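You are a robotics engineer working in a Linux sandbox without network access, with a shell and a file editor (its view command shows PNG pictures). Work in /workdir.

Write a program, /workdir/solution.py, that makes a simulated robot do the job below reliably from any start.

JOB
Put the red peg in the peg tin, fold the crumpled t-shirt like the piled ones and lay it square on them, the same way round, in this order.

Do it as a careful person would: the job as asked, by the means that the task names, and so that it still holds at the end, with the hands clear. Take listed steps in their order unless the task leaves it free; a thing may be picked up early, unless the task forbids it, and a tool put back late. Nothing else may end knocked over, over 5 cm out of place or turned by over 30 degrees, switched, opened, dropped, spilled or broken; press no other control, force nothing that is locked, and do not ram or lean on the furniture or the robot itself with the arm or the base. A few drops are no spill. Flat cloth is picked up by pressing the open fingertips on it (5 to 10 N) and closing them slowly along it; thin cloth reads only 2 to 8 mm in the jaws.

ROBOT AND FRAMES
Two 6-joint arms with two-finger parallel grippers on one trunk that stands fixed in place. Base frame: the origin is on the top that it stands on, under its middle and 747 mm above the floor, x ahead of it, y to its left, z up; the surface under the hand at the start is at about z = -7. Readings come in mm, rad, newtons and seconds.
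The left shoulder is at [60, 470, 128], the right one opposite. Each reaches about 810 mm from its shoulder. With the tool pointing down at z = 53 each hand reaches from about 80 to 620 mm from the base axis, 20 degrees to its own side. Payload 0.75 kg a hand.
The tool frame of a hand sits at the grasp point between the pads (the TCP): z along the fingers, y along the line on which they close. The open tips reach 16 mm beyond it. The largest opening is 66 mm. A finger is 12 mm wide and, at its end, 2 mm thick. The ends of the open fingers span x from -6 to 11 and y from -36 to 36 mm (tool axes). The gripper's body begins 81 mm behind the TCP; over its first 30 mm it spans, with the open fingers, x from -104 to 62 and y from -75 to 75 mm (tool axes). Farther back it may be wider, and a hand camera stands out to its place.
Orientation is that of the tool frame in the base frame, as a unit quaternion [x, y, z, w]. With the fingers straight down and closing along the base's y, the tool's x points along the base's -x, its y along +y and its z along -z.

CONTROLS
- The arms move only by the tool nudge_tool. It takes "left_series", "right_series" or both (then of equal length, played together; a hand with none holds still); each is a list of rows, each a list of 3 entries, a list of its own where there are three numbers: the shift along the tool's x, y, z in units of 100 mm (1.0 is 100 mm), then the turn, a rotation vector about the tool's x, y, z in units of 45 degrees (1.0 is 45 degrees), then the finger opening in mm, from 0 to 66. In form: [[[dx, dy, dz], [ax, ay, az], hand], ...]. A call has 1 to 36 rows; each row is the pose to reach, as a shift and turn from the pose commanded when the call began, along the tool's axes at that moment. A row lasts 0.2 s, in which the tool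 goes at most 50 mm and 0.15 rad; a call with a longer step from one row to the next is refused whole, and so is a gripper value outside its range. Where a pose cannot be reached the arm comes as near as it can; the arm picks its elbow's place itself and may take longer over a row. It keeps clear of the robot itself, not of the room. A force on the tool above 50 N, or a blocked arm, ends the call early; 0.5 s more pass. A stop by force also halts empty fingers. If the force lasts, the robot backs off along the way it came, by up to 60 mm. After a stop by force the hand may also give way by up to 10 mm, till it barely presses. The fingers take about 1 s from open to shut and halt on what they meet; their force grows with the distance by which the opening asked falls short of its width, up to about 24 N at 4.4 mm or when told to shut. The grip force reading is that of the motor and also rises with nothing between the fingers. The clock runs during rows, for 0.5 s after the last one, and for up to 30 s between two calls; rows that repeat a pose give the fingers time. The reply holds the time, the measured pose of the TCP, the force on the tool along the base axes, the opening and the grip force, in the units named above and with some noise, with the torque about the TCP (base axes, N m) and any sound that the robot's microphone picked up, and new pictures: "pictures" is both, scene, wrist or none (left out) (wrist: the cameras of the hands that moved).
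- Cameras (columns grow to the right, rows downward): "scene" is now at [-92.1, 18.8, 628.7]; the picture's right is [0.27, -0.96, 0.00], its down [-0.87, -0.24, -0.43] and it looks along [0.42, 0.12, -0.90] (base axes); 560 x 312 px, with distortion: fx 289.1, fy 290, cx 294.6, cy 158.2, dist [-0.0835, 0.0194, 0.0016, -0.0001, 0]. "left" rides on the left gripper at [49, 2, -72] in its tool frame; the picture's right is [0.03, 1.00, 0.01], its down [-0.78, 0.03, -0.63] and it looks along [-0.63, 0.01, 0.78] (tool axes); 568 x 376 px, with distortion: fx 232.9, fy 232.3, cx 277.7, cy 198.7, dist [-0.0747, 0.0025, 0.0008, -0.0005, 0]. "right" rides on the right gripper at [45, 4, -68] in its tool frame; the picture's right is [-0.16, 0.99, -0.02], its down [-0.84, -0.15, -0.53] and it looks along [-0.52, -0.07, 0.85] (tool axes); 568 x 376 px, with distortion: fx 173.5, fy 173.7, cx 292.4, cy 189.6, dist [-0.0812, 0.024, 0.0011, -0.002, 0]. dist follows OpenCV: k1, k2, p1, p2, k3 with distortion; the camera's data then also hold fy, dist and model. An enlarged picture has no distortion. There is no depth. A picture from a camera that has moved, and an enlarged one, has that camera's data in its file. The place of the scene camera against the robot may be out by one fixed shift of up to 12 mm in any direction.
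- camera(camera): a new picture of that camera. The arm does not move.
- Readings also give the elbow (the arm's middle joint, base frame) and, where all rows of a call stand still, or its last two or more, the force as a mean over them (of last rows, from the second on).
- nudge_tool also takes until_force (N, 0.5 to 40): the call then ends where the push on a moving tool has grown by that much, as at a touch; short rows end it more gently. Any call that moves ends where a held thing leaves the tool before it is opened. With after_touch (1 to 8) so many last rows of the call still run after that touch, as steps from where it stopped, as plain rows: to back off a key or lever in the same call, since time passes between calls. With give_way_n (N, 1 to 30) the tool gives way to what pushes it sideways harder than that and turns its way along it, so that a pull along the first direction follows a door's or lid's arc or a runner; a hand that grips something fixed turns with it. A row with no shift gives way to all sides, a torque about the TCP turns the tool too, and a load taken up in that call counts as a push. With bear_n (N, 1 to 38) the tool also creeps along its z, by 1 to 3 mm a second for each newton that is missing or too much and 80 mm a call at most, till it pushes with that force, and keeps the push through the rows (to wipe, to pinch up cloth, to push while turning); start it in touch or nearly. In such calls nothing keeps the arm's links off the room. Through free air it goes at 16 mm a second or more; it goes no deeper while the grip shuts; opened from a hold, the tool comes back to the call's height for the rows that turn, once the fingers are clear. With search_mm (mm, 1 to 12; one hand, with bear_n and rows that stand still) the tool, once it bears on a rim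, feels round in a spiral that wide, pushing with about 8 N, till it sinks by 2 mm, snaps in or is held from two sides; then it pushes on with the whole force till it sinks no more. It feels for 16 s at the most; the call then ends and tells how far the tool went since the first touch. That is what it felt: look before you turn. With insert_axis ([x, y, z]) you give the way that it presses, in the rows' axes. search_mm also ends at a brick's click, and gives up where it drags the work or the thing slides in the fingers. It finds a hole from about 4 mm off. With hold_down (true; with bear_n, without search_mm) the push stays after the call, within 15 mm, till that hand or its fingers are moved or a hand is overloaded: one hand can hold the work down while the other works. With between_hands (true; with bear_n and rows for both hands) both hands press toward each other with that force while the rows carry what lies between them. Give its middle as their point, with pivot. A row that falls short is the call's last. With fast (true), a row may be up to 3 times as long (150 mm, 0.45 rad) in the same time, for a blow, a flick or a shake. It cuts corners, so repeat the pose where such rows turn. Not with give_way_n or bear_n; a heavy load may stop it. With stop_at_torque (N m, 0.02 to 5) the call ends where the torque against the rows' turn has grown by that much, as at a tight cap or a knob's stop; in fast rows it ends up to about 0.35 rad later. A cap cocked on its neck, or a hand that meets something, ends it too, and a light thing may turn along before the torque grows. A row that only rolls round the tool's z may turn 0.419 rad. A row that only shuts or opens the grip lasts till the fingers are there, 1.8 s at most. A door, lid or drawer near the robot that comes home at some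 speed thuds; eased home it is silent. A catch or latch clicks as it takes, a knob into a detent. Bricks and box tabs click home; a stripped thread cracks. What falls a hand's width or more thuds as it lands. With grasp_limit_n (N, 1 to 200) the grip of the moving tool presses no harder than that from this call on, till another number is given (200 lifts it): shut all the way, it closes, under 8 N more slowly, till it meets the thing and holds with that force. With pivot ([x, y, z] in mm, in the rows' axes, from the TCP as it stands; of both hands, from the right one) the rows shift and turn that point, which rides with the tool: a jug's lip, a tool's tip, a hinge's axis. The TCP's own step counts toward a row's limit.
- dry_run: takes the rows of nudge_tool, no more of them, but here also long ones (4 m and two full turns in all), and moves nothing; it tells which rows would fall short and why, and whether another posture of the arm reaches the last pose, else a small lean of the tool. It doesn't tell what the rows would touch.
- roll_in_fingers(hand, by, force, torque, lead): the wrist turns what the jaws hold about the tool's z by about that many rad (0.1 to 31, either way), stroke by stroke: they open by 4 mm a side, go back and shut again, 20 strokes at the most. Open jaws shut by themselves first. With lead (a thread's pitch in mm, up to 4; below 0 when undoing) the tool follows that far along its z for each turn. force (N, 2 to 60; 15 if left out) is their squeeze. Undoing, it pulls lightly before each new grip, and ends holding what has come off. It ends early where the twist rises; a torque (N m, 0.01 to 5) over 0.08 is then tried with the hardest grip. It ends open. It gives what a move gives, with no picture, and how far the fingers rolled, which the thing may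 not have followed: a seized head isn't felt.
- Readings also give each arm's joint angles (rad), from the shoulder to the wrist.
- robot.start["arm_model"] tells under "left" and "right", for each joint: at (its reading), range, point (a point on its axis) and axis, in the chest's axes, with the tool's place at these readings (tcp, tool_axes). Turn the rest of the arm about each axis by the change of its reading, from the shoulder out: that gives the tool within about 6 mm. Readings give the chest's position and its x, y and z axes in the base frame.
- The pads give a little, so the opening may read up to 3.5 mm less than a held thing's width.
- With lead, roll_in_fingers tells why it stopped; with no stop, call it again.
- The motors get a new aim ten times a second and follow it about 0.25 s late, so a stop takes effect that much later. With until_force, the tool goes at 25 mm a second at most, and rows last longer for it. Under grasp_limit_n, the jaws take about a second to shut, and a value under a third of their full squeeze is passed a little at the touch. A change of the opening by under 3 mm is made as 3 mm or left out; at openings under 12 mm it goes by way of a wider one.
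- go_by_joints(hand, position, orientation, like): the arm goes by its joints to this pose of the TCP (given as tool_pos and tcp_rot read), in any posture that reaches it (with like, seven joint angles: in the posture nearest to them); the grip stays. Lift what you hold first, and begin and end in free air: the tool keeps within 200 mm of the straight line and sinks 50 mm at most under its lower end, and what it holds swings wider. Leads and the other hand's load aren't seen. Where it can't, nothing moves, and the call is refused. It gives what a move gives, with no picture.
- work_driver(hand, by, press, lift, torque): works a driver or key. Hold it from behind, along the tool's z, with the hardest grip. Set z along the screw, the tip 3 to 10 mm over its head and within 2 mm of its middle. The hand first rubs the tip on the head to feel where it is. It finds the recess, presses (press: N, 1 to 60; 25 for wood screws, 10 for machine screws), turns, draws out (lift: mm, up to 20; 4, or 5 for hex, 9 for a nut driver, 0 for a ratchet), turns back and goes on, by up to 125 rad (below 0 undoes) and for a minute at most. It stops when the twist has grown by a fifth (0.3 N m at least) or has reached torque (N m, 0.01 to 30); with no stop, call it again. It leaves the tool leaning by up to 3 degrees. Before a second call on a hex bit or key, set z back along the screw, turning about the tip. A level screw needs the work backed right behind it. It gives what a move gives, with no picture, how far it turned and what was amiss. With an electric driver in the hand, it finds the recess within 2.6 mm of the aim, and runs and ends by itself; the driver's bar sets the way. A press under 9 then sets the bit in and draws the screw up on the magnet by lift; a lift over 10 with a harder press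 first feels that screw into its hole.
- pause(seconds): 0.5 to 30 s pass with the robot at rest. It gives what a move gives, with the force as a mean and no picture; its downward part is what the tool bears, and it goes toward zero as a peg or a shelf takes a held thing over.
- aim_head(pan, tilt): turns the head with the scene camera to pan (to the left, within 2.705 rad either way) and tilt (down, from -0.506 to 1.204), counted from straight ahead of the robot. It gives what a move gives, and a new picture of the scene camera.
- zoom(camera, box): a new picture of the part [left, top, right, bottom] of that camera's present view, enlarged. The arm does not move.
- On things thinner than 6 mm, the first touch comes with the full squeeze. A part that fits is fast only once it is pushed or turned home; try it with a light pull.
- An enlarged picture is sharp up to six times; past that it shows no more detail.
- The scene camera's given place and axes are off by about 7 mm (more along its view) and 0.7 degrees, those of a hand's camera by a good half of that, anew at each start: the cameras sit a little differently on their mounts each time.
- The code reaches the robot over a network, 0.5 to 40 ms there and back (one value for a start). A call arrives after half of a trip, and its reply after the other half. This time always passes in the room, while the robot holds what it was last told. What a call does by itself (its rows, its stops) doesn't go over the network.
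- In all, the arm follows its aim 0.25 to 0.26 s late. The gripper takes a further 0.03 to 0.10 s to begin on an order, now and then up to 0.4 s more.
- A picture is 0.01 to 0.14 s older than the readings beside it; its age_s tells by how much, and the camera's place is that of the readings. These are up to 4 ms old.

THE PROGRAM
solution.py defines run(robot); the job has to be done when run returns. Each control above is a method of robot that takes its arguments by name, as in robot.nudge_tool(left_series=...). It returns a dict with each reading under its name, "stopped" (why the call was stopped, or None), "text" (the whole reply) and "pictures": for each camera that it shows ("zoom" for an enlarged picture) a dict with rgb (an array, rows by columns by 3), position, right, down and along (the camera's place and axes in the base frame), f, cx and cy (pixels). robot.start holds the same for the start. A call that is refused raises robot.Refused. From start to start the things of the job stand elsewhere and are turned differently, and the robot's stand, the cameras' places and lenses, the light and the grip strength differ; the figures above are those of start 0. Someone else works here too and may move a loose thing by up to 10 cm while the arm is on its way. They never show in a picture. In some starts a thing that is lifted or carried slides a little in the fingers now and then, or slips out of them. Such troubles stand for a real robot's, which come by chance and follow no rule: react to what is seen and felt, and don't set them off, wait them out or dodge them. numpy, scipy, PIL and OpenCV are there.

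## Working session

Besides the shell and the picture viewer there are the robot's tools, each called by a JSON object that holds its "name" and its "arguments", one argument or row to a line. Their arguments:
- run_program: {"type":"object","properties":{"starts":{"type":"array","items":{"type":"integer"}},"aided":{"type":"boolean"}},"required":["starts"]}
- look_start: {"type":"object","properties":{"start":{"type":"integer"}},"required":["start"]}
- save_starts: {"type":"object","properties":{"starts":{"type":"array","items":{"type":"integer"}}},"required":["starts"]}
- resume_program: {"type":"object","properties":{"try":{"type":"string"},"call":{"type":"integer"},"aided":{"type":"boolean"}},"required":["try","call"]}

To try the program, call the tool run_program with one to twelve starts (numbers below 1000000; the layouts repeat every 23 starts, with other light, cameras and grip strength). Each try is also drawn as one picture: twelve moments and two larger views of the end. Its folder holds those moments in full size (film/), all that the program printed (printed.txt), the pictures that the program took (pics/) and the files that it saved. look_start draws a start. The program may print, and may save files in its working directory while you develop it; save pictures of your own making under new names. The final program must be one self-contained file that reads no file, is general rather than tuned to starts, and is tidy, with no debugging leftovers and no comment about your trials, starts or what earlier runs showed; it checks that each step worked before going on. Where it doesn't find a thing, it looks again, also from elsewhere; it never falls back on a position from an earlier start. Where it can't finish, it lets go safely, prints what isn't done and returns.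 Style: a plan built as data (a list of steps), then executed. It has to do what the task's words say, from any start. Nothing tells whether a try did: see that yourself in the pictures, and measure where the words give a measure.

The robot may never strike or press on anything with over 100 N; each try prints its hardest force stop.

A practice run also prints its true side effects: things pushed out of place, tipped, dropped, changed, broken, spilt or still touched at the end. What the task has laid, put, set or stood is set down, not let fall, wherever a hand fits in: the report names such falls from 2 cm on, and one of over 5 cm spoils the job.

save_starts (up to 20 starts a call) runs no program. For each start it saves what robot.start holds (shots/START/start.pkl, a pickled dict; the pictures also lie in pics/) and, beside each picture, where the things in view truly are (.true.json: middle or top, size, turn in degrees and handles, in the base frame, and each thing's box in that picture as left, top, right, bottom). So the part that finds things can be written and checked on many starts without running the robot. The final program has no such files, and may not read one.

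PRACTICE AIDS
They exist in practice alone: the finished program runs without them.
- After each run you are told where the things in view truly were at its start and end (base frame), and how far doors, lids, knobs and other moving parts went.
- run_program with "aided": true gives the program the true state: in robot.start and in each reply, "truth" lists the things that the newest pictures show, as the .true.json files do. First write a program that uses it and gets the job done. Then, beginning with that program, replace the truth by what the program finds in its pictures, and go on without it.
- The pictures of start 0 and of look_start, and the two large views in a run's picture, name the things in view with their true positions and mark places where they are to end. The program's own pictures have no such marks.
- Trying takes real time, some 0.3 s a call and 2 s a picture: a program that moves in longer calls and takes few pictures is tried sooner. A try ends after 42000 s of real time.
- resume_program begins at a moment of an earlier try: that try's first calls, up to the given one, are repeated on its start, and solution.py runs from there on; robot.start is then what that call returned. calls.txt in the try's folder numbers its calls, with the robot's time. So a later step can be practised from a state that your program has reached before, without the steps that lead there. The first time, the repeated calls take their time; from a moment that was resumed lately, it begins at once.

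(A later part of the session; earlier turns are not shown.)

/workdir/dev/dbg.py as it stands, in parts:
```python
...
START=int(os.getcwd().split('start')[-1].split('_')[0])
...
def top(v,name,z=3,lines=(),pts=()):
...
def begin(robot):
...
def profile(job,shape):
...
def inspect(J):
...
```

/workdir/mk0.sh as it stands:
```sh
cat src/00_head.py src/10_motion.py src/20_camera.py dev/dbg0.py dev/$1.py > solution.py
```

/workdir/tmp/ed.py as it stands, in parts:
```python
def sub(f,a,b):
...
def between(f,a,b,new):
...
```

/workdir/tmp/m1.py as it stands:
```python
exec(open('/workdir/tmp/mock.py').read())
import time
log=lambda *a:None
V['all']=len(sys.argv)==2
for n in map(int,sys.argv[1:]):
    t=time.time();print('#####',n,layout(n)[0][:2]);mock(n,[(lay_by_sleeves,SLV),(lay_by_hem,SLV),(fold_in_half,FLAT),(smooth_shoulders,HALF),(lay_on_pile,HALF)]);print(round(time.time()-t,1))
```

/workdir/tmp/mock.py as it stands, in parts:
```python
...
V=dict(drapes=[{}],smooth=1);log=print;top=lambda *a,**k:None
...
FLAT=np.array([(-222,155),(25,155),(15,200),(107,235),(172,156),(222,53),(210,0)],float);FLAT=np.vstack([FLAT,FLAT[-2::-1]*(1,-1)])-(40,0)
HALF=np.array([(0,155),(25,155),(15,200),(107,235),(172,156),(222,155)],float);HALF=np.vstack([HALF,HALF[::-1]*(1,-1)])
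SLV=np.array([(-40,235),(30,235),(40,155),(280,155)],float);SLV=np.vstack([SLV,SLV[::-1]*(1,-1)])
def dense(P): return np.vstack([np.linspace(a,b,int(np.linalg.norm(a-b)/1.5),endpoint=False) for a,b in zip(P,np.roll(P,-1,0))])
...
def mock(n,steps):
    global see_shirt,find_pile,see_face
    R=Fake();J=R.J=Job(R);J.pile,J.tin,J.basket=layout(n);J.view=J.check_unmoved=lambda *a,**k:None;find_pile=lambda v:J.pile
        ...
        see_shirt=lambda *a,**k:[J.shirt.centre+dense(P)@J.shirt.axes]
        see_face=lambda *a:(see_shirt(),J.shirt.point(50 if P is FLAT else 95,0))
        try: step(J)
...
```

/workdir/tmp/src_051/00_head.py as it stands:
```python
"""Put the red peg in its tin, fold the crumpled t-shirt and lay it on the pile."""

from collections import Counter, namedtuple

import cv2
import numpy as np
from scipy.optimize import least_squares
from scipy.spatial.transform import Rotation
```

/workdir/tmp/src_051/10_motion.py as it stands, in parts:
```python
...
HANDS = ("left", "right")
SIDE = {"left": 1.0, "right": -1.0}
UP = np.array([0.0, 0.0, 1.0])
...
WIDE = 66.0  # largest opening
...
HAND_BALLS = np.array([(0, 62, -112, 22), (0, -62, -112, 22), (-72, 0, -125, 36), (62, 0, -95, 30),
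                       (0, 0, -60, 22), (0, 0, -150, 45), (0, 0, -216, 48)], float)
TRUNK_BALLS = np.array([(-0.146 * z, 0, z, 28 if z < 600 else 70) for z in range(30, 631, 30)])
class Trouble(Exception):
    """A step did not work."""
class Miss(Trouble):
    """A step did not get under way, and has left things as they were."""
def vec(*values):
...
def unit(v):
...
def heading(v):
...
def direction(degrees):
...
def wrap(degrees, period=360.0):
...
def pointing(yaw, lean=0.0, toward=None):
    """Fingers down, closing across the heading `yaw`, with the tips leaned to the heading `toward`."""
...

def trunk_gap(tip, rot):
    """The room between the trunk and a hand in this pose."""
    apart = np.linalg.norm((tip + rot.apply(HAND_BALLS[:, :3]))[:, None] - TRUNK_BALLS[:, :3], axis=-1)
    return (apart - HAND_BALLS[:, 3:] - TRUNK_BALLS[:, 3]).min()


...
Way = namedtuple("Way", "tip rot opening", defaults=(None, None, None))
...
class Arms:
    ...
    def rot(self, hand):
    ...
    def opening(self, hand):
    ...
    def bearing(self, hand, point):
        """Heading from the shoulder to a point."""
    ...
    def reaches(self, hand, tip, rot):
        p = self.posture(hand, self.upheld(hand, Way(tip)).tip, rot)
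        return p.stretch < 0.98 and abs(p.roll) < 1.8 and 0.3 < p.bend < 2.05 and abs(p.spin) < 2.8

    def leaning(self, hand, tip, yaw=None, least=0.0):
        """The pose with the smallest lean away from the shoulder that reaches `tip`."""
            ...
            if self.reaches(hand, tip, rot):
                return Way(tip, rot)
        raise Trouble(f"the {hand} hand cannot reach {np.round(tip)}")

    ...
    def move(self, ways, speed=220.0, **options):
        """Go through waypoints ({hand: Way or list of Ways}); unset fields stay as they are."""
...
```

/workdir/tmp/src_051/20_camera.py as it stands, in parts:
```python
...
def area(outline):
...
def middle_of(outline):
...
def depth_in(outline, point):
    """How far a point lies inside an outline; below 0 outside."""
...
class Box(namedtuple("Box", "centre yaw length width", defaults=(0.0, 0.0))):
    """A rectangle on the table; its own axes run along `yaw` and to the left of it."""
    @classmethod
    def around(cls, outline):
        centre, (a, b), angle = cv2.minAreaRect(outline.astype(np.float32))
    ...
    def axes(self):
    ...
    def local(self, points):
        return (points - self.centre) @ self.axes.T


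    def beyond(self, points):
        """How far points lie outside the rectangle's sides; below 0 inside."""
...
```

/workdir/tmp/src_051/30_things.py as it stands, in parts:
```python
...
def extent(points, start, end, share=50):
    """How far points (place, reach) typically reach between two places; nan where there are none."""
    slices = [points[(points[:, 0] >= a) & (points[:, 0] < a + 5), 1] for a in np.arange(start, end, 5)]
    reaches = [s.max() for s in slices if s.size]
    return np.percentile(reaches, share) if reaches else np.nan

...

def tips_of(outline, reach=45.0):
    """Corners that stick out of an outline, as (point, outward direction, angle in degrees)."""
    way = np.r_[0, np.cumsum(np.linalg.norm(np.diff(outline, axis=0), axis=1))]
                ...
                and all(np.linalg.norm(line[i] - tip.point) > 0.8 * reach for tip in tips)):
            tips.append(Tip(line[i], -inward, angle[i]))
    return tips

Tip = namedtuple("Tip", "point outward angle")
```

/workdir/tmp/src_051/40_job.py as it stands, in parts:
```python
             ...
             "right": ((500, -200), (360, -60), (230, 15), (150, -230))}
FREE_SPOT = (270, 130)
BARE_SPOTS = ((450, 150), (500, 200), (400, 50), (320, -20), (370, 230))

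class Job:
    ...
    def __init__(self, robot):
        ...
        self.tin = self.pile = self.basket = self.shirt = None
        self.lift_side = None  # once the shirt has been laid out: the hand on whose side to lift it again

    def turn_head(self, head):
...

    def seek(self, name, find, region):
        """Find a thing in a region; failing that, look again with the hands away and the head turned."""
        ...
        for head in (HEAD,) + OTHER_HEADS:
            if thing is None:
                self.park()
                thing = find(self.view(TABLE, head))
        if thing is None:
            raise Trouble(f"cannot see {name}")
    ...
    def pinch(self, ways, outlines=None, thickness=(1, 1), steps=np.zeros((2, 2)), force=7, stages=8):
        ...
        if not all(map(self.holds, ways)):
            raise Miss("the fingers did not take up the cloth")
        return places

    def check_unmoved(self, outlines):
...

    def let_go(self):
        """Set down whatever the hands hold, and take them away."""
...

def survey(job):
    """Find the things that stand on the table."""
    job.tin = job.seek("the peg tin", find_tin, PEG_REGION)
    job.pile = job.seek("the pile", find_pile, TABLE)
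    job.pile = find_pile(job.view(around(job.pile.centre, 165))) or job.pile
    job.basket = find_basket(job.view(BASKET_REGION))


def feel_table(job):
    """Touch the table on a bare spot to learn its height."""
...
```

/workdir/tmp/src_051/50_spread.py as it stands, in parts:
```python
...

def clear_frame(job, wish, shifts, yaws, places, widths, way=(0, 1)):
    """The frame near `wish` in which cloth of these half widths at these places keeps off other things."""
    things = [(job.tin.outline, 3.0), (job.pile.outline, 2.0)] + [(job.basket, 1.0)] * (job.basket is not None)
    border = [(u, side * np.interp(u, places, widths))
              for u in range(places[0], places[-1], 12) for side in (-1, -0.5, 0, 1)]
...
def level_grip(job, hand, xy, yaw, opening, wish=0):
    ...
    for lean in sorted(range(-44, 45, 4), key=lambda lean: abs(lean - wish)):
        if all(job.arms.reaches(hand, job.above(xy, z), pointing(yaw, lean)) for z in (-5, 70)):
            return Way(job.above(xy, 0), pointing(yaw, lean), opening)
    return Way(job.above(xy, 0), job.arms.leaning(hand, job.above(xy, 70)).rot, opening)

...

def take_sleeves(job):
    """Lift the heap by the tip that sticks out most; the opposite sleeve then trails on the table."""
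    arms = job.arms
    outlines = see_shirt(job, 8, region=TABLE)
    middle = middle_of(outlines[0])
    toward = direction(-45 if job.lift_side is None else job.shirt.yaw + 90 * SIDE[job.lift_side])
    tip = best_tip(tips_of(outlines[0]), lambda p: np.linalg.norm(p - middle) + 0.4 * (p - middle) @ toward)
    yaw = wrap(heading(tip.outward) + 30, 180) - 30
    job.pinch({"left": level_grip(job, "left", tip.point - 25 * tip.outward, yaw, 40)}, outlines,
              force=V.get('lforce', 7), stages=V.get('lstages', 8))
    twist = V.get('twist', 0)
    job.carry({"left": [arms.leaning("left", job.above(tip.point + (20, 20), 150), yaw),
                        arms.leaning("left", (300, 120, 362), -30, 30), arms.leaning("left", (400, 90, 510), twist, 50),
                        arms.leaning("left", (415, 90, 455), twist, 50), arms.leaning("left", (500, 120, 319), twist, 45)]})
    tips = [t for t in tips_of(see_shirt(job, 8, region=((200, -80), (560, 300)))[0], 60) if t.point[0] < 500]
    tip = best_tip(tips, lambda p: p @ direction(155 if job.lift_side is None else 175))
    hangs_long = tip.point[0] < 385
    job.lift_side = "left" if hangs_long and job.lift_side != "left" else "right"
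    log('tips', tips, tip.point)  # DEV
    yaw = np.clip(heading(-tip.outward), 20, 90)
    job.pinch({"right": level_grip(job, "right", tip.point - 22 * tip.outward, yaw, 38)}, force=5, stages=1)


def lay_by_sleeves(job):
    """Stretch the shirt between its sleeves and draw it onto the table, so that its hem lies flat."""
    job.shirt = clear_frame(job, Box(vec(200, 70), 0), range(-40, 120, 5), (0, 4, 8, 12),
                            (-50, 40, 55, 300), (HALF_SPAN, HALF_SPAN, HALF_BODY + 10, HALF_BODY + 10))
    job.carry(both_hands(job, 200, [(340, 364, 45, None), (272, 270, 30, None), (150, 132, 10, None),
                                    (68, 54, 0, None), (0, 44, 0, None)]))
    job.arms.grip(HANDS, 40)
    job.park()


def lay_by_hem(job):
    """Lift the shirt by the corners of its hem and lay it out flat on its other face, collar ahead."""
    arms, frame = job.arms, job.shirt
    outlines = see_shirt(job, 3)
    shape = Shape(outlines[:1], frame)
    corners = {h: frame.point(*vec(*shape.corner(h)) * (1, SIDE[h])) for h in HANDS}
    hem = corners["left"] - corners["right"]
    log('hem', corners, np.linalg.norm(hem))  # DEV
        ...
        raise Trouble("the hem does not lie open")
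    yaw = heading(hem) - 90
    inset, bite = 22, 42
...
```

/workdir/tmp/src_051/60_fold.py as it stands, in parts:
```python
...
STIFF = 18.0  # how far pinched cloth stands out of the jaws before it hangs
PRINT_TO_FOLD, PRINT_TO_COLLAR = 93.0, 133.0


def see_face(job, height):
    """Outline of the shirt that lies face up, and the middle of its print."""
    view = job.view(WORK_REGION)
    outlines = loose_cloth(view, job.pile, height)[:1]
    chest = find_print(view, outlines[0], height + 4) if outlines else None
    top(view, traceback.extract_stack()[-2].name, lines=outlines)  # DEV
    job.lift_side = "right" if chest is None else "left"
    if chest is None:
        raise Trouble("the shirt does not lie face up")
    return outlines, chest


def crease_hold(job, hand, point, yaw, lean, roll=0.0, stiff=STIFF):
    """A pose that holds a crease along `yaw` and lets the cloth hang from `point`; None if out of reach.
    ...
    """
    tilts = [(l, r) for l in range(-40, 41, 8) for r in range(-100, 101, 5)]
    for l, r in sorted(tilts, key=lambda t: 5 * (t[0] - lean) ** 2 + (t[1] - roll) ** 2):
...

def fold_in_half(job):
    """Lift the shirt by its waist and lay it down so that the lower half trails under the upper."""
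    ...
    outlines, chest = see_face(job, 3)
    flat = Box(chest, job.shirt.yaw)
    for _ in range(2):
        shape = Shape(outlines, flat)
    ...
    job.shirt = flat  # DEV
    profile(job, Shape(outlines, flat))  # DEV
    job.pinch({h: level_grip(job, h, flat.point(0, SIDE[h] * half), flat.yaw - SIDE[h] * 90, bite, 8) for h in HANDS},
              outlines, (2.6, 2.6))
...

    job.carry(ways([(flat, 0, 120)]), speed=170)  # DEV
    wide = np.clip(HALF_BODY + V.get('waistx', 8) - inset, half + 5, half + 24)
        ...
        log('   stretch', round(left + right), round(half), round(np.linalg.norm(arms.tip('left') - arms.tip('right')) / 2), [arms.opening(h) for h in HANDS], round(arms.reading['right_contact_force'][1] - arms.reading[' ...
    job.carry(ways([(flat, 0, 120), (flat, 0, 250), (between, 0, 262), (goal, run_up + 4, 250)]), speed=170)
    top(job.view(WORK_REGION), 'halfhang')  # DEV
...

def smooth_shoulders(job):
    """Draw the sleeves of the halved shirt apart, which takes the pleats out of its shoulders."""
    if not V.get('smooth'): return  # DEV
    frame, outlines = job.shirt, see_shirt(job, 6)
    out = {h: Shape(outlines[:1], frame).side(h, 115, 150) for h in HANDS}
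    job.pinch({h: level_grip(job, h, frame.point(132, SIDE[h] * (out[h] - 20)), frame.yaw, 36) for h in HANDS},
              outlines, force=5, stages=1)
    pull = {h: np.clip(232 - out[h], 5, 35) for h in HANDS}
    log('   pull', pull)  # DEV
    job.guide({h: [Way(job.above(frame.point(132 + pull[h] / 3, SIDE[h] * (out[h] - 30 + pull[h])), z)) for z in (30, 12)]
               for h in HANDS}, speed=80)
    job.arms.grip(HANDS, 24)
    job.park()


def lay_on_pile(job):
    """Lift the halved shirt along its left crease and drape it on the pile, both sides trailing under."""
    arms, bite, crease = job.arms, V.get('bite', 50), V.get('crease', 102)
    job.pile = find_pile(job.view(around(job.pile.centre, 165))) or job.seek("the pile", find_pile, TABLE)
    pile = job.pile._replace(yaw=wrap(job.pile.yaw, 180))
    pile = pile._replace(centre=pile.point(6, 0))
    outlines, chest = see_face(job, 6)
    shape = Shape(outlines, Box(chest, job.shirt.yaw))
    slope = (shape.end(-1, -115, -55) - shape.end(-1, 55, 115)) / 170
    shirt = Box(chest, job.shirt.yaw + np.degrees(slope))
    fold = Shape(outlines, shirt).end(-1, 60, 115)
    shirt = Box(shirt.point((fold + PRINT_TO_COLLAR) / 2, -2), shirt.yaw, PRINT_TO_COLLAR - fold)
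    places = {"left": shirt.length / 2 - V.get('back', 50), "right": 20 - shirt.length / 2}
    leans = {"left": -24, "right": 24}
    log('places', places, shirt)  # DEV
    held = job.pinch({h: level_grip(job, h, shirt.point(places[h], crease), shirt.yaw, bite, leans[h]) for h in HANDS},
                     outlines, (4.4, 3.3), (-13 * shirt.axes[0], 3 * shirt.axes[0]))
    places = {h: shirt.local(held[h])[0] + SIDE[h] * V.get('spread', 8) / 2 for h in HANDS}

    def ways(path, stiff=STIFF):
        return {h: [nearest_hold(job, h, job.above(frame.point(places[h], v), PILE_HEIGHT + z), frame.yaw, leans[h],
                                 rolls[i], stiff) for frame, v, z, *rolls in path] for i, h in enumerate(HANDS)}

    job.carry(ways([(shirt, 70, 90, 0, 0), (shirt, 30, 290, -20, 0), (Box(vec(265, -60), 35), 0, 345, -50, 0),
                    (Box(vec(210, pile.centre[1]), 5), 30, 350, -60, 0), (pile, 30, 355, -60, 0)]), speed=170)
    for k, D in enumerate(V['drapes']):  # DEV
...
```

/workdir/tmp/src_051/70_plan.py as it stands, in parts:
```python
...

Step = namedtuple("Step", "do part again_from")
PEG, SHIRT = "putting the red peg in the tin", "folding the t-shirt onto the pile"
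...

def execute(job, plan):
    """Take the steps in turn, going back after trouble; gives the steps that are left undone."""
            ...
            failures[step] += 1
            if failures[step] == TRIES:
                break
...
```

```bash
cd /workdir && cat tmp/ed.py && cat > tmp/e.py <<'E'
exec(open('tmp/ed.py').read())
f='src/10_motion.py'
sub(f,'''def trunk_gap(tip, rot):
    """The room between the trunk and a hand in this pose."""
    apart = np.linalg.norm((tip + rot.apply(HAND_BALLS[:, :3]))[:, None] - TRUNK_BALLS[:, :3], axis=-1)
    return (apart - HAND_BALLS[:, 3:] - TRUNK_BALLS[:, 3]).min()
''','''def hand_balls(tip, rot):
    """Centre and radius of each ball round a hand in this pose."""
    return zip(tip + rot.apply(HAND_BALLS[:, :3]), HAND_BALLS[:, 3])


def trunk_gap(tip, rot):
    """The room between the trunk and a hand in this pose."""
    return min((np.linalg.norm(TRUNK_BALLS[:, :3] - centre, axis=1) - TRUNK_BALLS[:, 3]).min() - radius
               for centre, radius in hand_balls(tip, rot))
''')
f='src/20_camera.py'
sub(f,'''@ self.axes.T


    def beyond''','''@ self.axes.T

    def beyond''')
f='src/30_things.py'
sub(f,'''    """How far points (place, reach) typically reach between two places; nan where there are none."""''','''    """How far points (place, reach) reach between two places, as a percentile over that stretch."""''')
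sub(f,'''    return np.percentile(reaches, share) if reaches else np.nan''','''    if not reaches:
        raise Trouble("an edge of the shirt is not where it should be")
    return np.percentile(reaches, share)''')
sub(f,'''

Tip = namedtuple("Tip", "point outward angle")
''','')
sub(f,'''def tips_of(outline, reach=45.0):
    """Corners that stick out of an outline, as (point, outward direction, angle in degrees)."""''','''Tip = namedtuple("Tip", "point outward")


def tips_of(outline, reach=45.0):
    """The corners that stick out of an outline."""''')
sub(f,'Tip(line[i], -inward, angle[i])','Tip(line[i], -inward)')
f='src/40_job.py'
sub(f,'FREE_SPOT = (270, 130)\n','FREE_LANE = ((510, 90), (260, 80))  # where a load is drawn onto the table when it has to be set down\n')
sub(f,'''        self.lift_side = None  # once the shirt has been laid out: the hand on whose side to lift it again
''','''        self.sleeve = None  # where the sleeve for the left hand probably lies, if that is known
        self.lifts = 0  # how often the shirt has been lifted by a tip
        self.crease = None  # where along the crease each hand holds
        self.on_pile = False
''')
sub(f,'''    def seek(self, name, find, region):''','''    def seek(self, name, find, region, last_seen=None):''')
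sub(f,'''        if thing is None:
            raise Trouble(f"cannot see {name}")
        return thing
''','''        if thing is None and last_seen is None:
            raise Trouble(f"cannot see {name}")
        return thing or last_seen

    def obstacles(self):
        """Outline and height of each thing that stands on the table."""
        things = (self.tin.outline, TIN_HEIGHT), (self.pile.outline, PILE_HEIGHT), (self.basket, BASKET_HEIGHT)
        return [thing for thing in things if thing[0] is not None]

    def has_room(self, tip, rot):
        """Whether the body of a hand in this pose keeps off the things on the table."""
        return all(np.hypot(min(depth_in(outline, centre), 0), max(centre[2] - self.table - height, 0)) > radius + 9
                   for outline, height in self.obstacles() for centre, radius in hand_balls(tip, rot))
''')
sub(f,'''            raise Miss("the fingers did not take up the cloth")
''','''            raise Miss("the fingers did not take up the cloth")
        self.sleeve = None
''')
between(f,'    def let_go(self):','def around(','''    def lay_down(self, hand):
        """Draw what hangs from a hand onto the free part of the table, so that it lies stretched out."""
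        arms, (start, end) = self.arms, FREE_LANE
        high = arms.aim[hand].tip[:2] + 40 * unit(start - arms.aim[hand].tip[:2])
        self.guide({hand: [arms.leaning(hand, self.above(xy, z)) for xy, z in ((high, 440), (start, 420), (end, 70))]})

    def let_go(self):
        """Set down whatever the hands hold, and take them away."""
        arms = self.arms
        raised = [h for h in HANDS if self.holds(h) and arms.tip(h)[2] > self.table + 45]
        for hand in sorted(HANDS, key=lambda h: (h in raised, h == "left")):
            if hand in raised[:1]:
                with suppress(Trouble):
                    self.lay_down(hand)
            if self.holds(hand) and hand not in raised[1:]:
                self.lower(hand, 6)
            arms.grip([hand], min(arms.opening(hand) + 20, WIDE))
            with suppress(Trouble):
                self.park([hand])


''')
sub(f,'''    job.tin = job.seek("the peg tin", find_tin, PEG_REGION)
    job.pile = job.seek("the pile", find_pile, TABLE)
    job.pile = find_pile(job.view(around(job.pile.centre, 165))) or job.pile
    job.basket = find_basket(job.view(BASKET_REGION))
''','''    job.tin = job.seek("the peg tin", find_tin, PEG_REGION, job.tin)
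    job.pile = job.seek("the pile", find_pile, TABLE, job.pile)
    job.pile = find_pile(job.view(around(job.pile.centre, 165))) or job.pile
    job.basket = find_basket(job.view(BASKET_REGION))
''')
sub('src/00_head.py','namedtuple\n','namedtuple\nfrom contextlib import suppress\n')

f='src/50_spread.py'
sub(f,'''    things = [(job.tin.outline, 3.0), (job.pile.outline, 2.0)] + [(job.basket, 1.0)] * (job.basket is not None)
''','''    things = [(outline, weight) for (outline, _), weight in zip(job.obstacles(), (3, 2, 1))]
''')
sub(f,'''        if all(job.arms.reaches(hand, job.above(xy, z), pointing(yaw, lean)) for z in (-5, 70)):
            return Way(job.above(xy, 0), pointing(yaw, lean), opening)
''','''        tip, rot = job.above(xy, 0), pointing(yaw, lean)
        if job.has_room(tip, rot) and all(job.arms.reaches(hand, tip + z * UP, rot) for z in (-5, 70)):
            return Way(tip, rot, opening)
''')
between(f,'def take_sleeves(job):','    yaw = heading(hem) - 90','''def take_sleeves(job):
    """Lift the shirt by a sleeve or the tip that sticks out most, and take the tip that then trails on the table."""
    arms = job.arms
    outlines = see_shirt(job, 8, region=TABLE)
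    tips, middle = tips_of(outlines[0]), middle_of(outlines[0])
    if job.sleeve is None:
        tip = best_tip(tips, lambda p: np.linalg.norm(p - middle) + 0.4 * (p - middle) @ direction(-45))
    else:
        tip = best_tip(tips, lambda p: -np.linalg.norm(p - job.sleeve))
    if V.get('wrong') and not job.lifts: tip = best_tip(tips, lambda p: p @ direction(V['wrong']))  # DEV
    yaw = wrap(heading(tip.outward) + 30, 180) - 30
    job.pinch({"left": level_grip(job, "left", tip.point - 25 * tip.outward, yaw, 40)}, outlines)
    job.lifts += 1
    job.carry({"left": [arms.leaning("left", job.above(tip.point + (20, 20), 150), yaw),
                        arms.leaning("left", (300, 120, 362), -30, 30), arms.leaning("left", (400, 90, 510), -30, 50),
                        arms.leaning("left", (415, 90, 455), -30, 50), arms.leaning("left", (500, 120, 319), -30, 45)]})
    tips = tips_of(see_shirt(job, 8, region=((200, -80), (560, 300)))[0], 60)
    tip = best_tip([tip for tip in tips if tip.point[0] < 500], lambda p: p @ direction(155))
    if V.get('lobe') and job.lifts == 1: tip = best_tip([tip for tip in tips if tip.point[0] < 500], lambda p: p @ direction(V['lobe']))  # DEV
    yaw = np.clip(heading(-tip.outward), 20, 90)
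    job.pinch({"right": level_grip(job, "right", tip.point - 22 * tip.outward, yaw, 38)}, force=5, stages=1)


def lay_by_sleeves(job):
    """Stretch the shirt between the hands and draw it onto the table, so that its hem lies flat."""
    job.shirt = clear_frame(job, Box(vec(200, 70), 0), range(-40, 120, 5), (0, 4, 8, 12),
                            (-50, 40, 55, 300), (HALF_SPAN, HALF_SPAN, HALF_BODY + 10, HALF_BODY + 10))
    job.carry(both_hands(job, 200, [(340, 364, 45, None), (272, 270, 30, None), (150, 132, 10, None),
                                    (68, 54, 0, None), (0, 44, 0, None)]))
    job.arms.grip(HANDS, 40)
    job.park()
    job.sleeve = job.shirt.point(0, HALF_SPAN if job.lifts % 2 else -HALF_SPAN)


def find_hem(job, outlines):
    """The far corners of the shirt for each hand, if they are those of its open hem."""
    shape = Shape(outlines[:1], job.shirt)
    corners = [vec(*shape.corner(h)) * (1, SIDE[h]) for h in HANDS]
    log('hem', corners, area(outlines[0]))  # DEV
    if 278 < np.linalg.norm(corners[0] - corners[1]) < 345 and min(u for u, _ in corners) > 190:
        return {h: job.shirt.point(*corner) for h, corner in zip(HANDS, corners)}
    return None


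def open_hem(job):
    """If a hand had a corner of the hem, the second sleeve now lies ahead: lay the shirt again by both sleeves."""
    outlines = see_shirt(job, 3)
    if find_hem(job, outlines):
        return
    if area(outlines[0]) < 75000:
        raise Trouble("the shirt has not opened")
    tips, (ahead, left) = tips_of(outlines[0]), job.shirt.axes
    sleeves = {h: best_tip(tips, lambda p: SIDE[h] * p @ left) for h in HANDS}
    free = best_tip(tips, lambda p: p @ ahead)
    sleeves["left" if (free.point - middle_of(outlines[0])) @ left > 0 else "right"] = free
    job.pinch({h: level_grip(job, h, tip.point - 30 * tip.outward, job.arms.bearing(h, tip.point), 36)
               for h, tip in sleeves.items()}, outlines, force=5, stages=1)
    lay_by_sleeves(job)


def lay_by_hem(job):
    """Lift the shirt by the corners of its hem and lay it out flat on its other face, collar ahead."""
    arms, frame = job.arms, job.shirt
    outlines, chest = see_face(job, 3)
    corners = find_hem(job, outlines)
    if not corners:
        raise Trouble("the hem does not lie open")
    if chest is not None:
        job.sleeve = frame.point(0, -HALF_SPAN)
        raise Trouble("the sleeves were in the wrong hands")
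    hem = corners["left"] - corners["right"]
''')
sub(f,'''def clear_frame(''','''def see_face(job, height):
    """Outline of the shirt that lies spread, and the middle of its print if that shows."""
    view = job.view(WORK_REGION)
    outlines = loose_cloth(view, job.pile, height)[:1]
    top(view, traceback.extract_stack()[-2].name, lines=outlines)  # DEV
    if not outlines:
        raise Trouble("cannot see the shirt")
    return outlines, find_print(view, outlines[0], height + 4)


def clear_frame(''')
f='src/60_fold.py'
between(f,'def see_face(job, height):','def crease_hold(','''def chest_frame(job, chest):
    """A frame on the print of the shirt, which should now lie face up with its collar ahead."""
    if chest is None:
        job.sleeve = job.shirt.point(110, -HALF_SPAN)
        raise Trouble("the shirt does not lie face up")
    frame = Box(chest, job.shirt.yaw)
    job.sleeve = frame.point(30, HALF_SPAN)
    return frame


''')
sub(f,'    flat = Box(chest, job.shirt.yaw)\n','    flat = chest_frame(job, chest)\n')
between(f,"    job.carry(ways([(flat, 0, 120)]), speed=170)  # DEV","    job.carry(ways([(flat, 0, 120), (flat, 0, 250)","    half = np.clip(HALF_BODY + 8 - inset, half + 5, half + 24)\n")
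sub(f,"    profile(job, Shape(outlines, flat))  # DEV\n","")
s=open(f).read();s=s[:s.index('def smooth_shoulders')]+'''def smooth_shoulders(job):
    """Draw the sleeves of the halved shirt apart, which takes the pleats out of its shoulders."""
    frame, outlines = job.shirt, see_shirt(job, 6)
    out = {h: Shape(outlines[:1], frame).side(h, 115, 150) for h in HANDS}
    job.pinch({h: level_grip(job, h, frame.point(132, SIDE[h] * (out[h] - 20)), frame.yaw, 36) for h in HANDS},
              outlines, force=5, stages=1)
    pull = {h: np.clip(232 - out[h], V.get('pmin', 5), V.get('pmax', 35)) for h in HANDS}
    log('   pull', {h: (round(out[h]), round(pull[h])) for h in HANDS})  # DEV
    job.guide({h: [Way(job.above(frame.point(132 + pull[h] / 3, SIDE[h] * (out[h] - 30 + pull[h])), z)) for z in (30, 12)]
               for h in HANDS}, speed=80)
    job.arms.grip(HANDS, 24)
    job.park()


def take_crease(job):
    """Pinch all layers of the halved shirt at both ends of its left crease."""
    outlines, chest = see_face(job, 6)
    shirt = chest_frame(job, chest)
    shape = Shape(outlines, shirt)
    slope = (shape.end(-1, -115, -55) - shape.end(-1, 55, 115)) / 170
    shirt = shirt._replace(yaw=shirt.yaw + np.degrees(slope))
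    fold = Shape(outlines, shirt).end(-1, 60, 115)
    if abs(fold + PRINT_TO_FOLD) > 30:
        raise Trouble("the shirt is not folded at its waist")
    length = PRINT_TO_COLLAR - fold
    shirt = Box(shirt.point(fold + length / 2, 0), shirt.yaw)
    log('   length', round(length), round(shirt.yaw))  # DEV
    places = {"left": (length / 2 - V.get('back', 50), V.get('crl', 108)), "right": (20 - length / 2, V.get('crr', 100))}
    held = job.pinch({h: level_grip(job, h, shirt.point(*places[h]), shirt.yaw, 50, CREASE_LEAN[h]) for h in HANDS},
                     outlines, (4.4, 3.3), vec((-10, 17), (3, 17)) @ shirt.axes, V.get('force', 7))
    job.shirt = shirt
    job.crease = {h: shirt.local(held[h])[0] + SIDE[h] * V.get('spread', 8) / 2 for h in HANDS}


def crease_ways(job, path, stiff=STIFF):
    """Ways for the hands that hold the crease, through (frame, v, height over the pile, left roll, right roll)."""
    return {h: [nearest_hold(job, h, job.above(frame.point(job.crease[h] + 8, v), PILE_HEIGHT + z),
                             frame.yaw, CREASE_LEAN[h], rolls[i], stiff) for frame, v, z, *rolls in path]
            for i, h in enumerate(HANDS)}


def drape(job, swing, skew):
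    """Let the hanging shirt down on the pile: to the right until its side trails under, then over to the left."""
    pile = job.pile

    def askew(part):
        return Box(pile.point(-V.get('behind', 20) * part, 0), pile.yaw + skew * part)

    job.carry(crease_ways(job, [(pile, 68, 365, -60, 0), (pile, 68, 342, -60, 0)]), speed=120)
    top(job.view(around(pile.centre, 190)), 'over', 45, lines=[pile.outline])  # DEV
    job.carry(crease_ways(job, [(askew(0.3), 68, 325, -60, 0), (askew(1), 22 - swing, 235, -60, 0),
                                (askew(1), -swing, 185, -60, 0)]), speed=120, as_measured=True)
    job.carry(crease_ways(job, [(askew(1), -swing, 160, -60, 0), (askew(0.8), -48, 138, -55, 0),
                                (askew(0.6), -26, 120, -50, 0), (askew(0.4), 2, 94, -45, -10),
                                (askew(0.2), 36, 65, -45, -20)]), speed=120, as_measured=True)
    job.carry(crease_ways(job, [(pile, 75, 26, -45, -35)], 0), speed=100)


def see_packet(job):
    """The edges of the folded shirt on the pile and the middle of its print, in the axes of the pile."""
    view = job.view(around(job.pile.centre, 190))
    top(view, 'final' if job.on_pile else 'laid', 63, lines=[job.pile.outline])  # DEV
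    outlines = view.footprints(view.cloth(), PILE_HEIGHT + 22)[:1]
    chest = find_print(view, outlines[0], PILE_HEIGHT + 26) if outlines else None
    if chest is None:
        raise Trouble("the print does not show on the pile")
    return Shape(outlines, job.pile), job.pile.local(chest)


def lay_on_pile(job):
    """Carry the halved shirt by its crease and drape it on the pile, until its right edge lies on the pile's."""
    arms, shirt, pile = job.arms, job.shirt, job.pile
    job.carry(crease_ways(job, [(shirt, 70, 90, 0, 0), (shirt, 30, 290, -20, 0), (Box(vec(260, -65), 35), 0, 345, -50, 0),
                                (Box(vec(205, pile.centre[1]), 5), 30, 350, -60, 0), (pile, 30, 355, -60, 0)]), speed=170)
    swing, skew = V.get('swing', 68), 11.0
    for drapes_left in (2, 1, 0):
        drape(job, swing, skew)
        packet, _ = see_packet(job)
        rear, front = (HALF_PILE[1] - packet.side("right", *stretch) for stretch in ((-55, -10), (30, 80)))
        log('   drape', round(swing), round(skew), 'short by', round(rear), round(front), [arms.opening(h) for h in HANDS])  # DEV
        if max(abs(rear), abs(front)) < V.get('tol', 9) or not drapes_left:
            break
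        swing += np.clip(0.8 * (rear + front), -30, 30)
        skew += np.clip(0.5 * (rear - front), -6, 6)
        job.carry(crease_ways(job, [(pile, 40, 110, -45, 0), (pile, 0, 230, -60, 0), (pile, 30, 365, -60, 0)]), speed=170)
    arms.grip(HANDS, 20)
    job.on_pile = True
    job.guide(crease_ways(job, [(pile, 93, 50, -45, -30), (pile, 80, 90, -45, 0), (pile, 30, 140, -50, 0)], 0), speed=100)
    arms.move({"left": arms.leaning("left", (330, 60, 190)), "right": arms.leaning("right", (200, -200, 190))})
    job.park()


def check_packet(job):
    """Check that the shirt lies square on the pile."""
    packet, chest = see_packet(job)
    length, width = HALF_PILE
    overhang = {"front": packet.end(1, -width, width, 97) - length, "rear": -packet.end(-1, -width, width, 97) - length,
                "right": packet.side("right", -length, length, 97) - width,
                "left": packet.side("left", -length, length, 97) - width - 4}
    log('   overhang', {k: round(v) for k, v in overhang.items()}, chest.round())  # DEV
    if V.get('reject'): V['reject'] -= 1; raise Trouble('test')  # DEV
    for edge, over in overhang.items():
        if not -20 < over < 15:
            raise Trouble(f"the shirt's {edge} edge is {abs(over):.0f} mm off the pile's")
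    if abs(chest[1]) > 22 or abs(chest[0] + 15) > 25:
        raise Trouble("the shirt is not folded about its middle")


def clear_pile(job):
    """Take the shirt off the pile again, if it has been laid there badly."""
    if job.on_pile:
        grip = level_grip(job, "right", job.pile.point(60, -50), job.pile.yaw + 60, 44)
        job.pinch({"right": grip._replace(tip=grip.tip + (PILE_HEIGHT + 18) * UP)}, force=5, stages=1)
        job.on_pile = False
        job.let_go()
'''
s=s.replace('''PRINT_TO_FOLD, PRINT_TO_COLLAR = 93.0, 133.0
''','''PRINT_TO_FOLD, PRINT_TO_COLLAR = 93.0, 133.0
HALF_PILE = (114.0, 94.0)
CREASE_LEAN = {"left": -24, "right": 24}  # keeps the bodies of the hands apart
''')
open(f,'w').write(s)
f='src/70_plan.py'
between(f,'Step = namedtuple','def execute','''Step = namedtuple("Step", "do part again_from tries", defaults=(6,))
PEG, SHIRT = "putting the red peg in the tin", "folding the t-shirt neatly onto the pile"
PLAN = [
    Step(calibrate, PEG, calibrate),
    Step(survey, PEG, survey),
    Step(feel_table, PEG, survey),
    Step(stow_peg, PEG, stow_peg),
    Step(clear_pile, SHIRT, clear_pile),
    Step(survey, SHIRT, survey),
    Step(take_sleeves, SHIRT, survey),
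    Step(lay_by_sleeves, SHIRT, survey),
    Step(open_hem, SHIRT, survey),
    Step(lay_by_hem, SHIRT, survey),
    Step(fold_in_half, SHIRT, survey),
    Step(smooth_shoulders, SHIRT, clear_pile),
    Step(survey, SHIRT, survey),
    Step(take_crease, SHIRT, clear_pile),
    Step(lay_on_pile, SHIRT, clear_pile),
    Step(check_packet, SHIRT, clear_pile, 3),
]


''')
sub(f,'failures[step] == TRIES','failures[step] == step.tries')
s=open(f).read()
for n in('take_sleeves','lay_by_sleeves','open_hem','lay_by_hem','fold_in_half'): s=s.replace(f'Step({n}, SHIRT, survey)',f'Step({n}, SHIRT, clear_pile)')
open(f,'w').write(s)
f='tmp/mock.py'
sub(f,"global see_shirt,find_pile,see_face","global see_shirt,find_pile,see_face,see_packet\n    see_packet=lambda j:(Shape([dense(Box(vec(0,0),0,228,2*V.get('w',76)).outline)],Box(vec(0,0),0)),vec(-15,0))")
sub(f,"J.shirt.point(50 if P is FLAT else 95,0))","None if P is SLV else J.shirt.point(50 if P is FLAT else 95,0))")
sub('tmp/m1.py',"(lay_on_pile,HALF)","(take_crease,HALF),(lay_on_pile,HALF),(clear_pile,HALF)")
E
python3 tmp/e.py && python3 tmp/m1.py 0 13 16 17 18 4 5 2 2>&1| cut -c1-170
```

```text
def sub(f,a,b):
    s=open(f).read();assert s.count(a)==1,(f,a,s.count(a));open(f,'w').write(s.replace(a,b))
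def between(f,a,b,new):
    s=open(f).read();i=s.index(a);j=s.index(b,i) if b else len(s);open(f,'w').write(s[:i]+new+s[j:])
##### 0 (array([  36., -235.]), -3.0)
  ! ['lay_on_pile:159', 'drape:133'] left [ 112. -295.  219.] str 0.971 roll 1.23 bend 0.30 spin 0.93 trunk 105 step 0.11
  ! ['lay_on_pile:159', 'drape:135'] left [ 123. -178.  109.] str 0.971 roll 1.23 bend 0.30 spin 0.93 trunk 107 step 0.14
1.3
##### 13 (array([ -18., -229.]), -1.0)
0.8
##### 16 (array([  29., -180.]), -7.0)
0.8
##### 17 (array([  56., -254.]), -1.0)
  ! ['lay_on_pile:159', 'drape:133'] left [ 130. -292.  219.] str 0.971 roll 1.11 bend 0.30 spin 0.84 trunk 121 step 0.09
  ! ['lay_on_pile:159', 'drape:133'] left [ 133. -291.  219.] str 0.972 roll 1.17 bend 0.29 spin 0.84 trunk 121 step 0.09
2.2
##### 18 (array([  61., -244.]), 2.0)
1.4
##### 4 (array([  35., -241.]), -1.0)
  ! ['lay_on_pile:159', 'drape:133'] left [ 114. -298.  219.] str 0.974 roll 1.82 bend 0.28 spin 0.97 trunk 100 step 0.42
1.3
##### 5 (array([  39., -248.]), 6.0)
1.3
##### 2 (array([ 103., -227.]), 1.0)
0.9
```

```bash
cd /workdir && cat > tmp/e.py <<'E'
exec(open('tmp/ed.py').read())
sub('src/10_motion.py','0.3 < p.bend','0.34 < p.bend')
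f='src/40_job.py'
between(f,'def survey(job):','def feel_table','''def locate_pile(job):
    """Find the pile; its axes run toward the collars, which lie ahead."""
    pile = job.seek("the pile", find_pile, TABLE, job.pile)
    job.pile = find_pile(job.view(around(pile.centre, 165))) or pile


def survey(job):
    """Find the things that stand on the table."""
    job.tin = job.seek("the peg tin", find_tin, PEG_REGION, job.tin)
    locate_pile(job)
    job.basket = find_basket(job.view(BASKET_REGION))


''')
sub('src/70_plan.py','''    Step(survey, SHIRT, survey),
    Step(take_crease''','''    Step(locate_pile, SHIRT, locate_pile),
    Step(take_crease''')
E
python3 tmp/e.py; cat > dev/f3.py <<'E'
S={488:{},487:{},367:{},460:{},501:{},505:{},494:{},379:{},506+13:dict(lobe=215),506+2:dict(wrong=170),506+7:dict(reject=1),506+14:dict(reject=1)}
def run(robot):
    i=list(S).index(START)
    V.update(spread=(8,16)[i%2],pmax=(35,25)[i//2%2],force=9,**S[START]);log(V)
    J=begin(robot)
    PLAN[-1]=PLAN[-1]._replace(tries=1+V.get('reject',0))
    execute(J,PLAN)
    if J.on_pile: inspect(J)
E
sh mk.sh f3; sed -i 's/^log=lambda \*a:None/log=lambda *a:a[0]=="short" and print(*a)/' tmp/m1.py; python3 tmp/m1.py 0 17 4 5 2>&1| cut -c1-170; rm -rf tmp/src_052; cp -r src tmp/src_052
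```

```text
##### 0 (array([  36., -235.]), -3.0)
short left 5
short left 20
  ! ['lay_on_pile:159', 'drape:133'] left [ 112. -295.  219.] str 0.973 roll 1.80 bend 0.31 spin 0.93 trunk 105 step 0.36
short left 15
  ! ['lay_on_pile:159', 'drape:135'] left [ 123. -178.  109.] str 0.974 roll 1.20 bend 0.13 spin 2.78 trunk 59 step 1.60
1.3
##### 17 (array([  56., -254.]), -1.0)
short left 10
  ! ['lay_on_pile:159', 'drape:133'] left [ 135. -293.  216.] str 0.971 roll 1.76 bend 0.35 spin 0.84 trunk 121 step 0.42
short left 5
short left 25
short left 40
short left 35
2.3
##### 4 (array([  35., -241.]), -1.0)
short left 5
short left 20
short left 20
1.4
##### 5 (array([  39., -248.]), 6.0)
short left 10
short left 20
  ! ['lay_on_pile:159', 'drape:133'] left [ 131. -295.  219.] str 0.974 roll 1.81 bend 0.32 spin 1.10 trunk 84 step 0.36
short left 20
1.3
```

```bash
cd /workdir && cat > tmp/e.py <<'E'
exec(open('tmp/ed.py').read())
sub('src/10_motion.py','0.34 < p.bend','0.3 < p.bend')
sub('src/60_fold.py','''            return Way(tip, rot)
    return None''','''            if abs(l - lean) > 8 or abs(r - roll) > 30: log('tilt', hand, np.round(point), lean, l, roll, r)  # DEV
            return Way(tip, rot)
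    return None''')
E
python3 tmp/e.py; sed -i 's/a\[0\]=="short"/a[0] in("short","tilt")/' tmp/m1.py; python3 tmp/m1.py 0 17 4 5 13 16 19 2>&1| cut -c1-170 | awk '!s[$0]++' | tr '\n' ';'
```

```text
##### 0 (array([  36., -235.]), -3.0);tilt right [502. 154. 245.] 8 8 0.0 -70;tilt right [500. 151. 207.] 8 8 0.0 -60;tilt right [451.  93. 170.] 8 8 0.0 -40;short left 5;short left 20;  ! ['lay_on_pile:160', 'drape:134'] left [ 112. -295.  219.] str 0.971 roll 1.23 bend 0.30 spin 0.93 trunk 105 step 0.11;short left 15;  ! ['lay_on_pile:160', 'drape:136'] left [ 123. -178.  109.] str 0.971 roll 1.23 bend 0.30 spin 0.93 trunk 107 step 0.14;1.3;##### 17 (array([  56., -254.]), -1.0);tilt right [387.  71. 257.] 8 16 0.0 -35;tilt right [472. 184. 245.] 8 8 0.0 -70;tilt right [470. 181. 207.] 8 8 0.0 -65;tilt right [421. 123. 170.] 8 8 0.0 -40;short left 10;  ! ['lay_on_pile:160', 'drape:134'] left [ 130. -292.  219.] str 0.971 roll 1.11 bend 0.30 spin 0.84 trunk 121 step 0.09;short left 40;  ! ['lay_on_pile:160', 'drape:134'] left [ 133. -291.  219.] str 0.972 roll 1.17 bend 0.29 spin 0.84 trunk 121 step 0.09;short left 35;2.2;##### 4 (array([  35., -241.]), -1.0);tilt left [ 108. -324.  271.] -24 -24 -60 -95;  ! ['lay_on_pile:160', 'drape:134'] left [ 114. -298.  219.] str 0.974 roll 1.82 bend 0.28 spin 0.97 trunk 100 step 0.42;##### 5 (array([  39., -248.]), 6.0);1.4;##### 13 (array([ -18., -229.]), -1.0);0.8;##### 16 (array([  29., -180.]), -7.0);##### 19 (array([   0., -231.]), 4.0);  ! ['lay_on_pile:160', 'drape:134'] left [  91. -296.  219.] str 0.970 roll 1.14 bend 0.30 spin 1.09 trunk 48 step 0.09;
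```

```bash
cd /workdir && cat > tmp/e.py <<'E'
exec(open('tmp/ed.py').read())
sub('src/60_fold.py','for l in range(-40, 41, 8) for r in range(-100, 101, 5)]','for l in range(lean - 16, lean + 17, 8) for r in range(-85, 86, 5)]')
E
python3 tmp/e.py; python3 tmp/m1.py 0 17 4 5 13 16 19 1 3 7 21 2>&1| cut -c1-170 | grep -v 'tilt right' | awk '!s[$0]++' | tr '\n' ';'; sh mk.sh f3; rm -rf tmp/src_052; cp -r src tmp/src_052
```

```text
##### 0 (array([  36., -235.]), -3.0);short left 5;short left 20;  ! ['lay_on_pile:160', 'drape:134'] left [ 112. -295.  219.] str 0.971 roll 1.23 bend 0.30 spin 0.93 trunk 105 step 0.11;short left 15;  ! ['lay_on_pile:160', 'drape:136'] left [ 123. -178.  109.] str 0.971 roll 1.23 bend 0.30 spin 0.93 trunk 107 step 0.14;1.0;##### 17 (array([  56., -254.]), -1.0);tilt left [ 278. -217.  386.] -24 -8 -60 -85;short left 10;  ! ['lay_on_pile:160', 'drape:134'] left [ 130. -292.  219.] str 0.971 roll 1.11 bend 0.30 spin 0.84 trunk 121 step 0.09;short left 40;  ! ['lay_on_pile:160', 'drape:134'] left [ 133. -291.  219.] str 0.972 roll 1.17 bend 0.29 spin 0.84 trunk 121 step 0.09;1.4;##### 4 (array([  35., -241.]), -1.0);  ! ['lay_on_pile:160', 'drape:134'] left [ 114. -298.  219.] str 0.974 roll 1.33 bend 0.28 spin 0.97 trunk 100 step 0.16;1.1;##### 5 (array([  39., -248.]), 6.0);tilt left [ 278. -211.  386.] -24 -8 -60 -80;##### 13 (array([ -18., -229.]), -1.0);0.8;##### 16 (array([  29., -180.]), -7.0);##### 19 (array([   0., -231.]), 4.0);  ! ['lay_on_pile:160', 'drape:134'] left [  91. -296.  219.] str 0.970 roll 1.14 bend 0.30 spin 1.09 trunk 48 step 0.09;##### 1 (array([   8., -235.]), -5.0);  ! ['lay_on_pile:160', 'drape:134'] left [  82. -297.  219.] str 0.973 roll 1.20 bend 0.29 spin 0.94 trunk 86 step 0.11;  ! ['lay_on_pile:160', 'drape:136']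 left [  97. -181.  109.] str 0.973 roll 1.20 bend 0.29 spin 0.93 trunk 92 step 0.13;##### 3 (array([  20., -204.]), -3.0);##### 7 (array([  19., -199.]), -3.0);0.7;##### 21 (array([  12., -225.]), 8.0);
```

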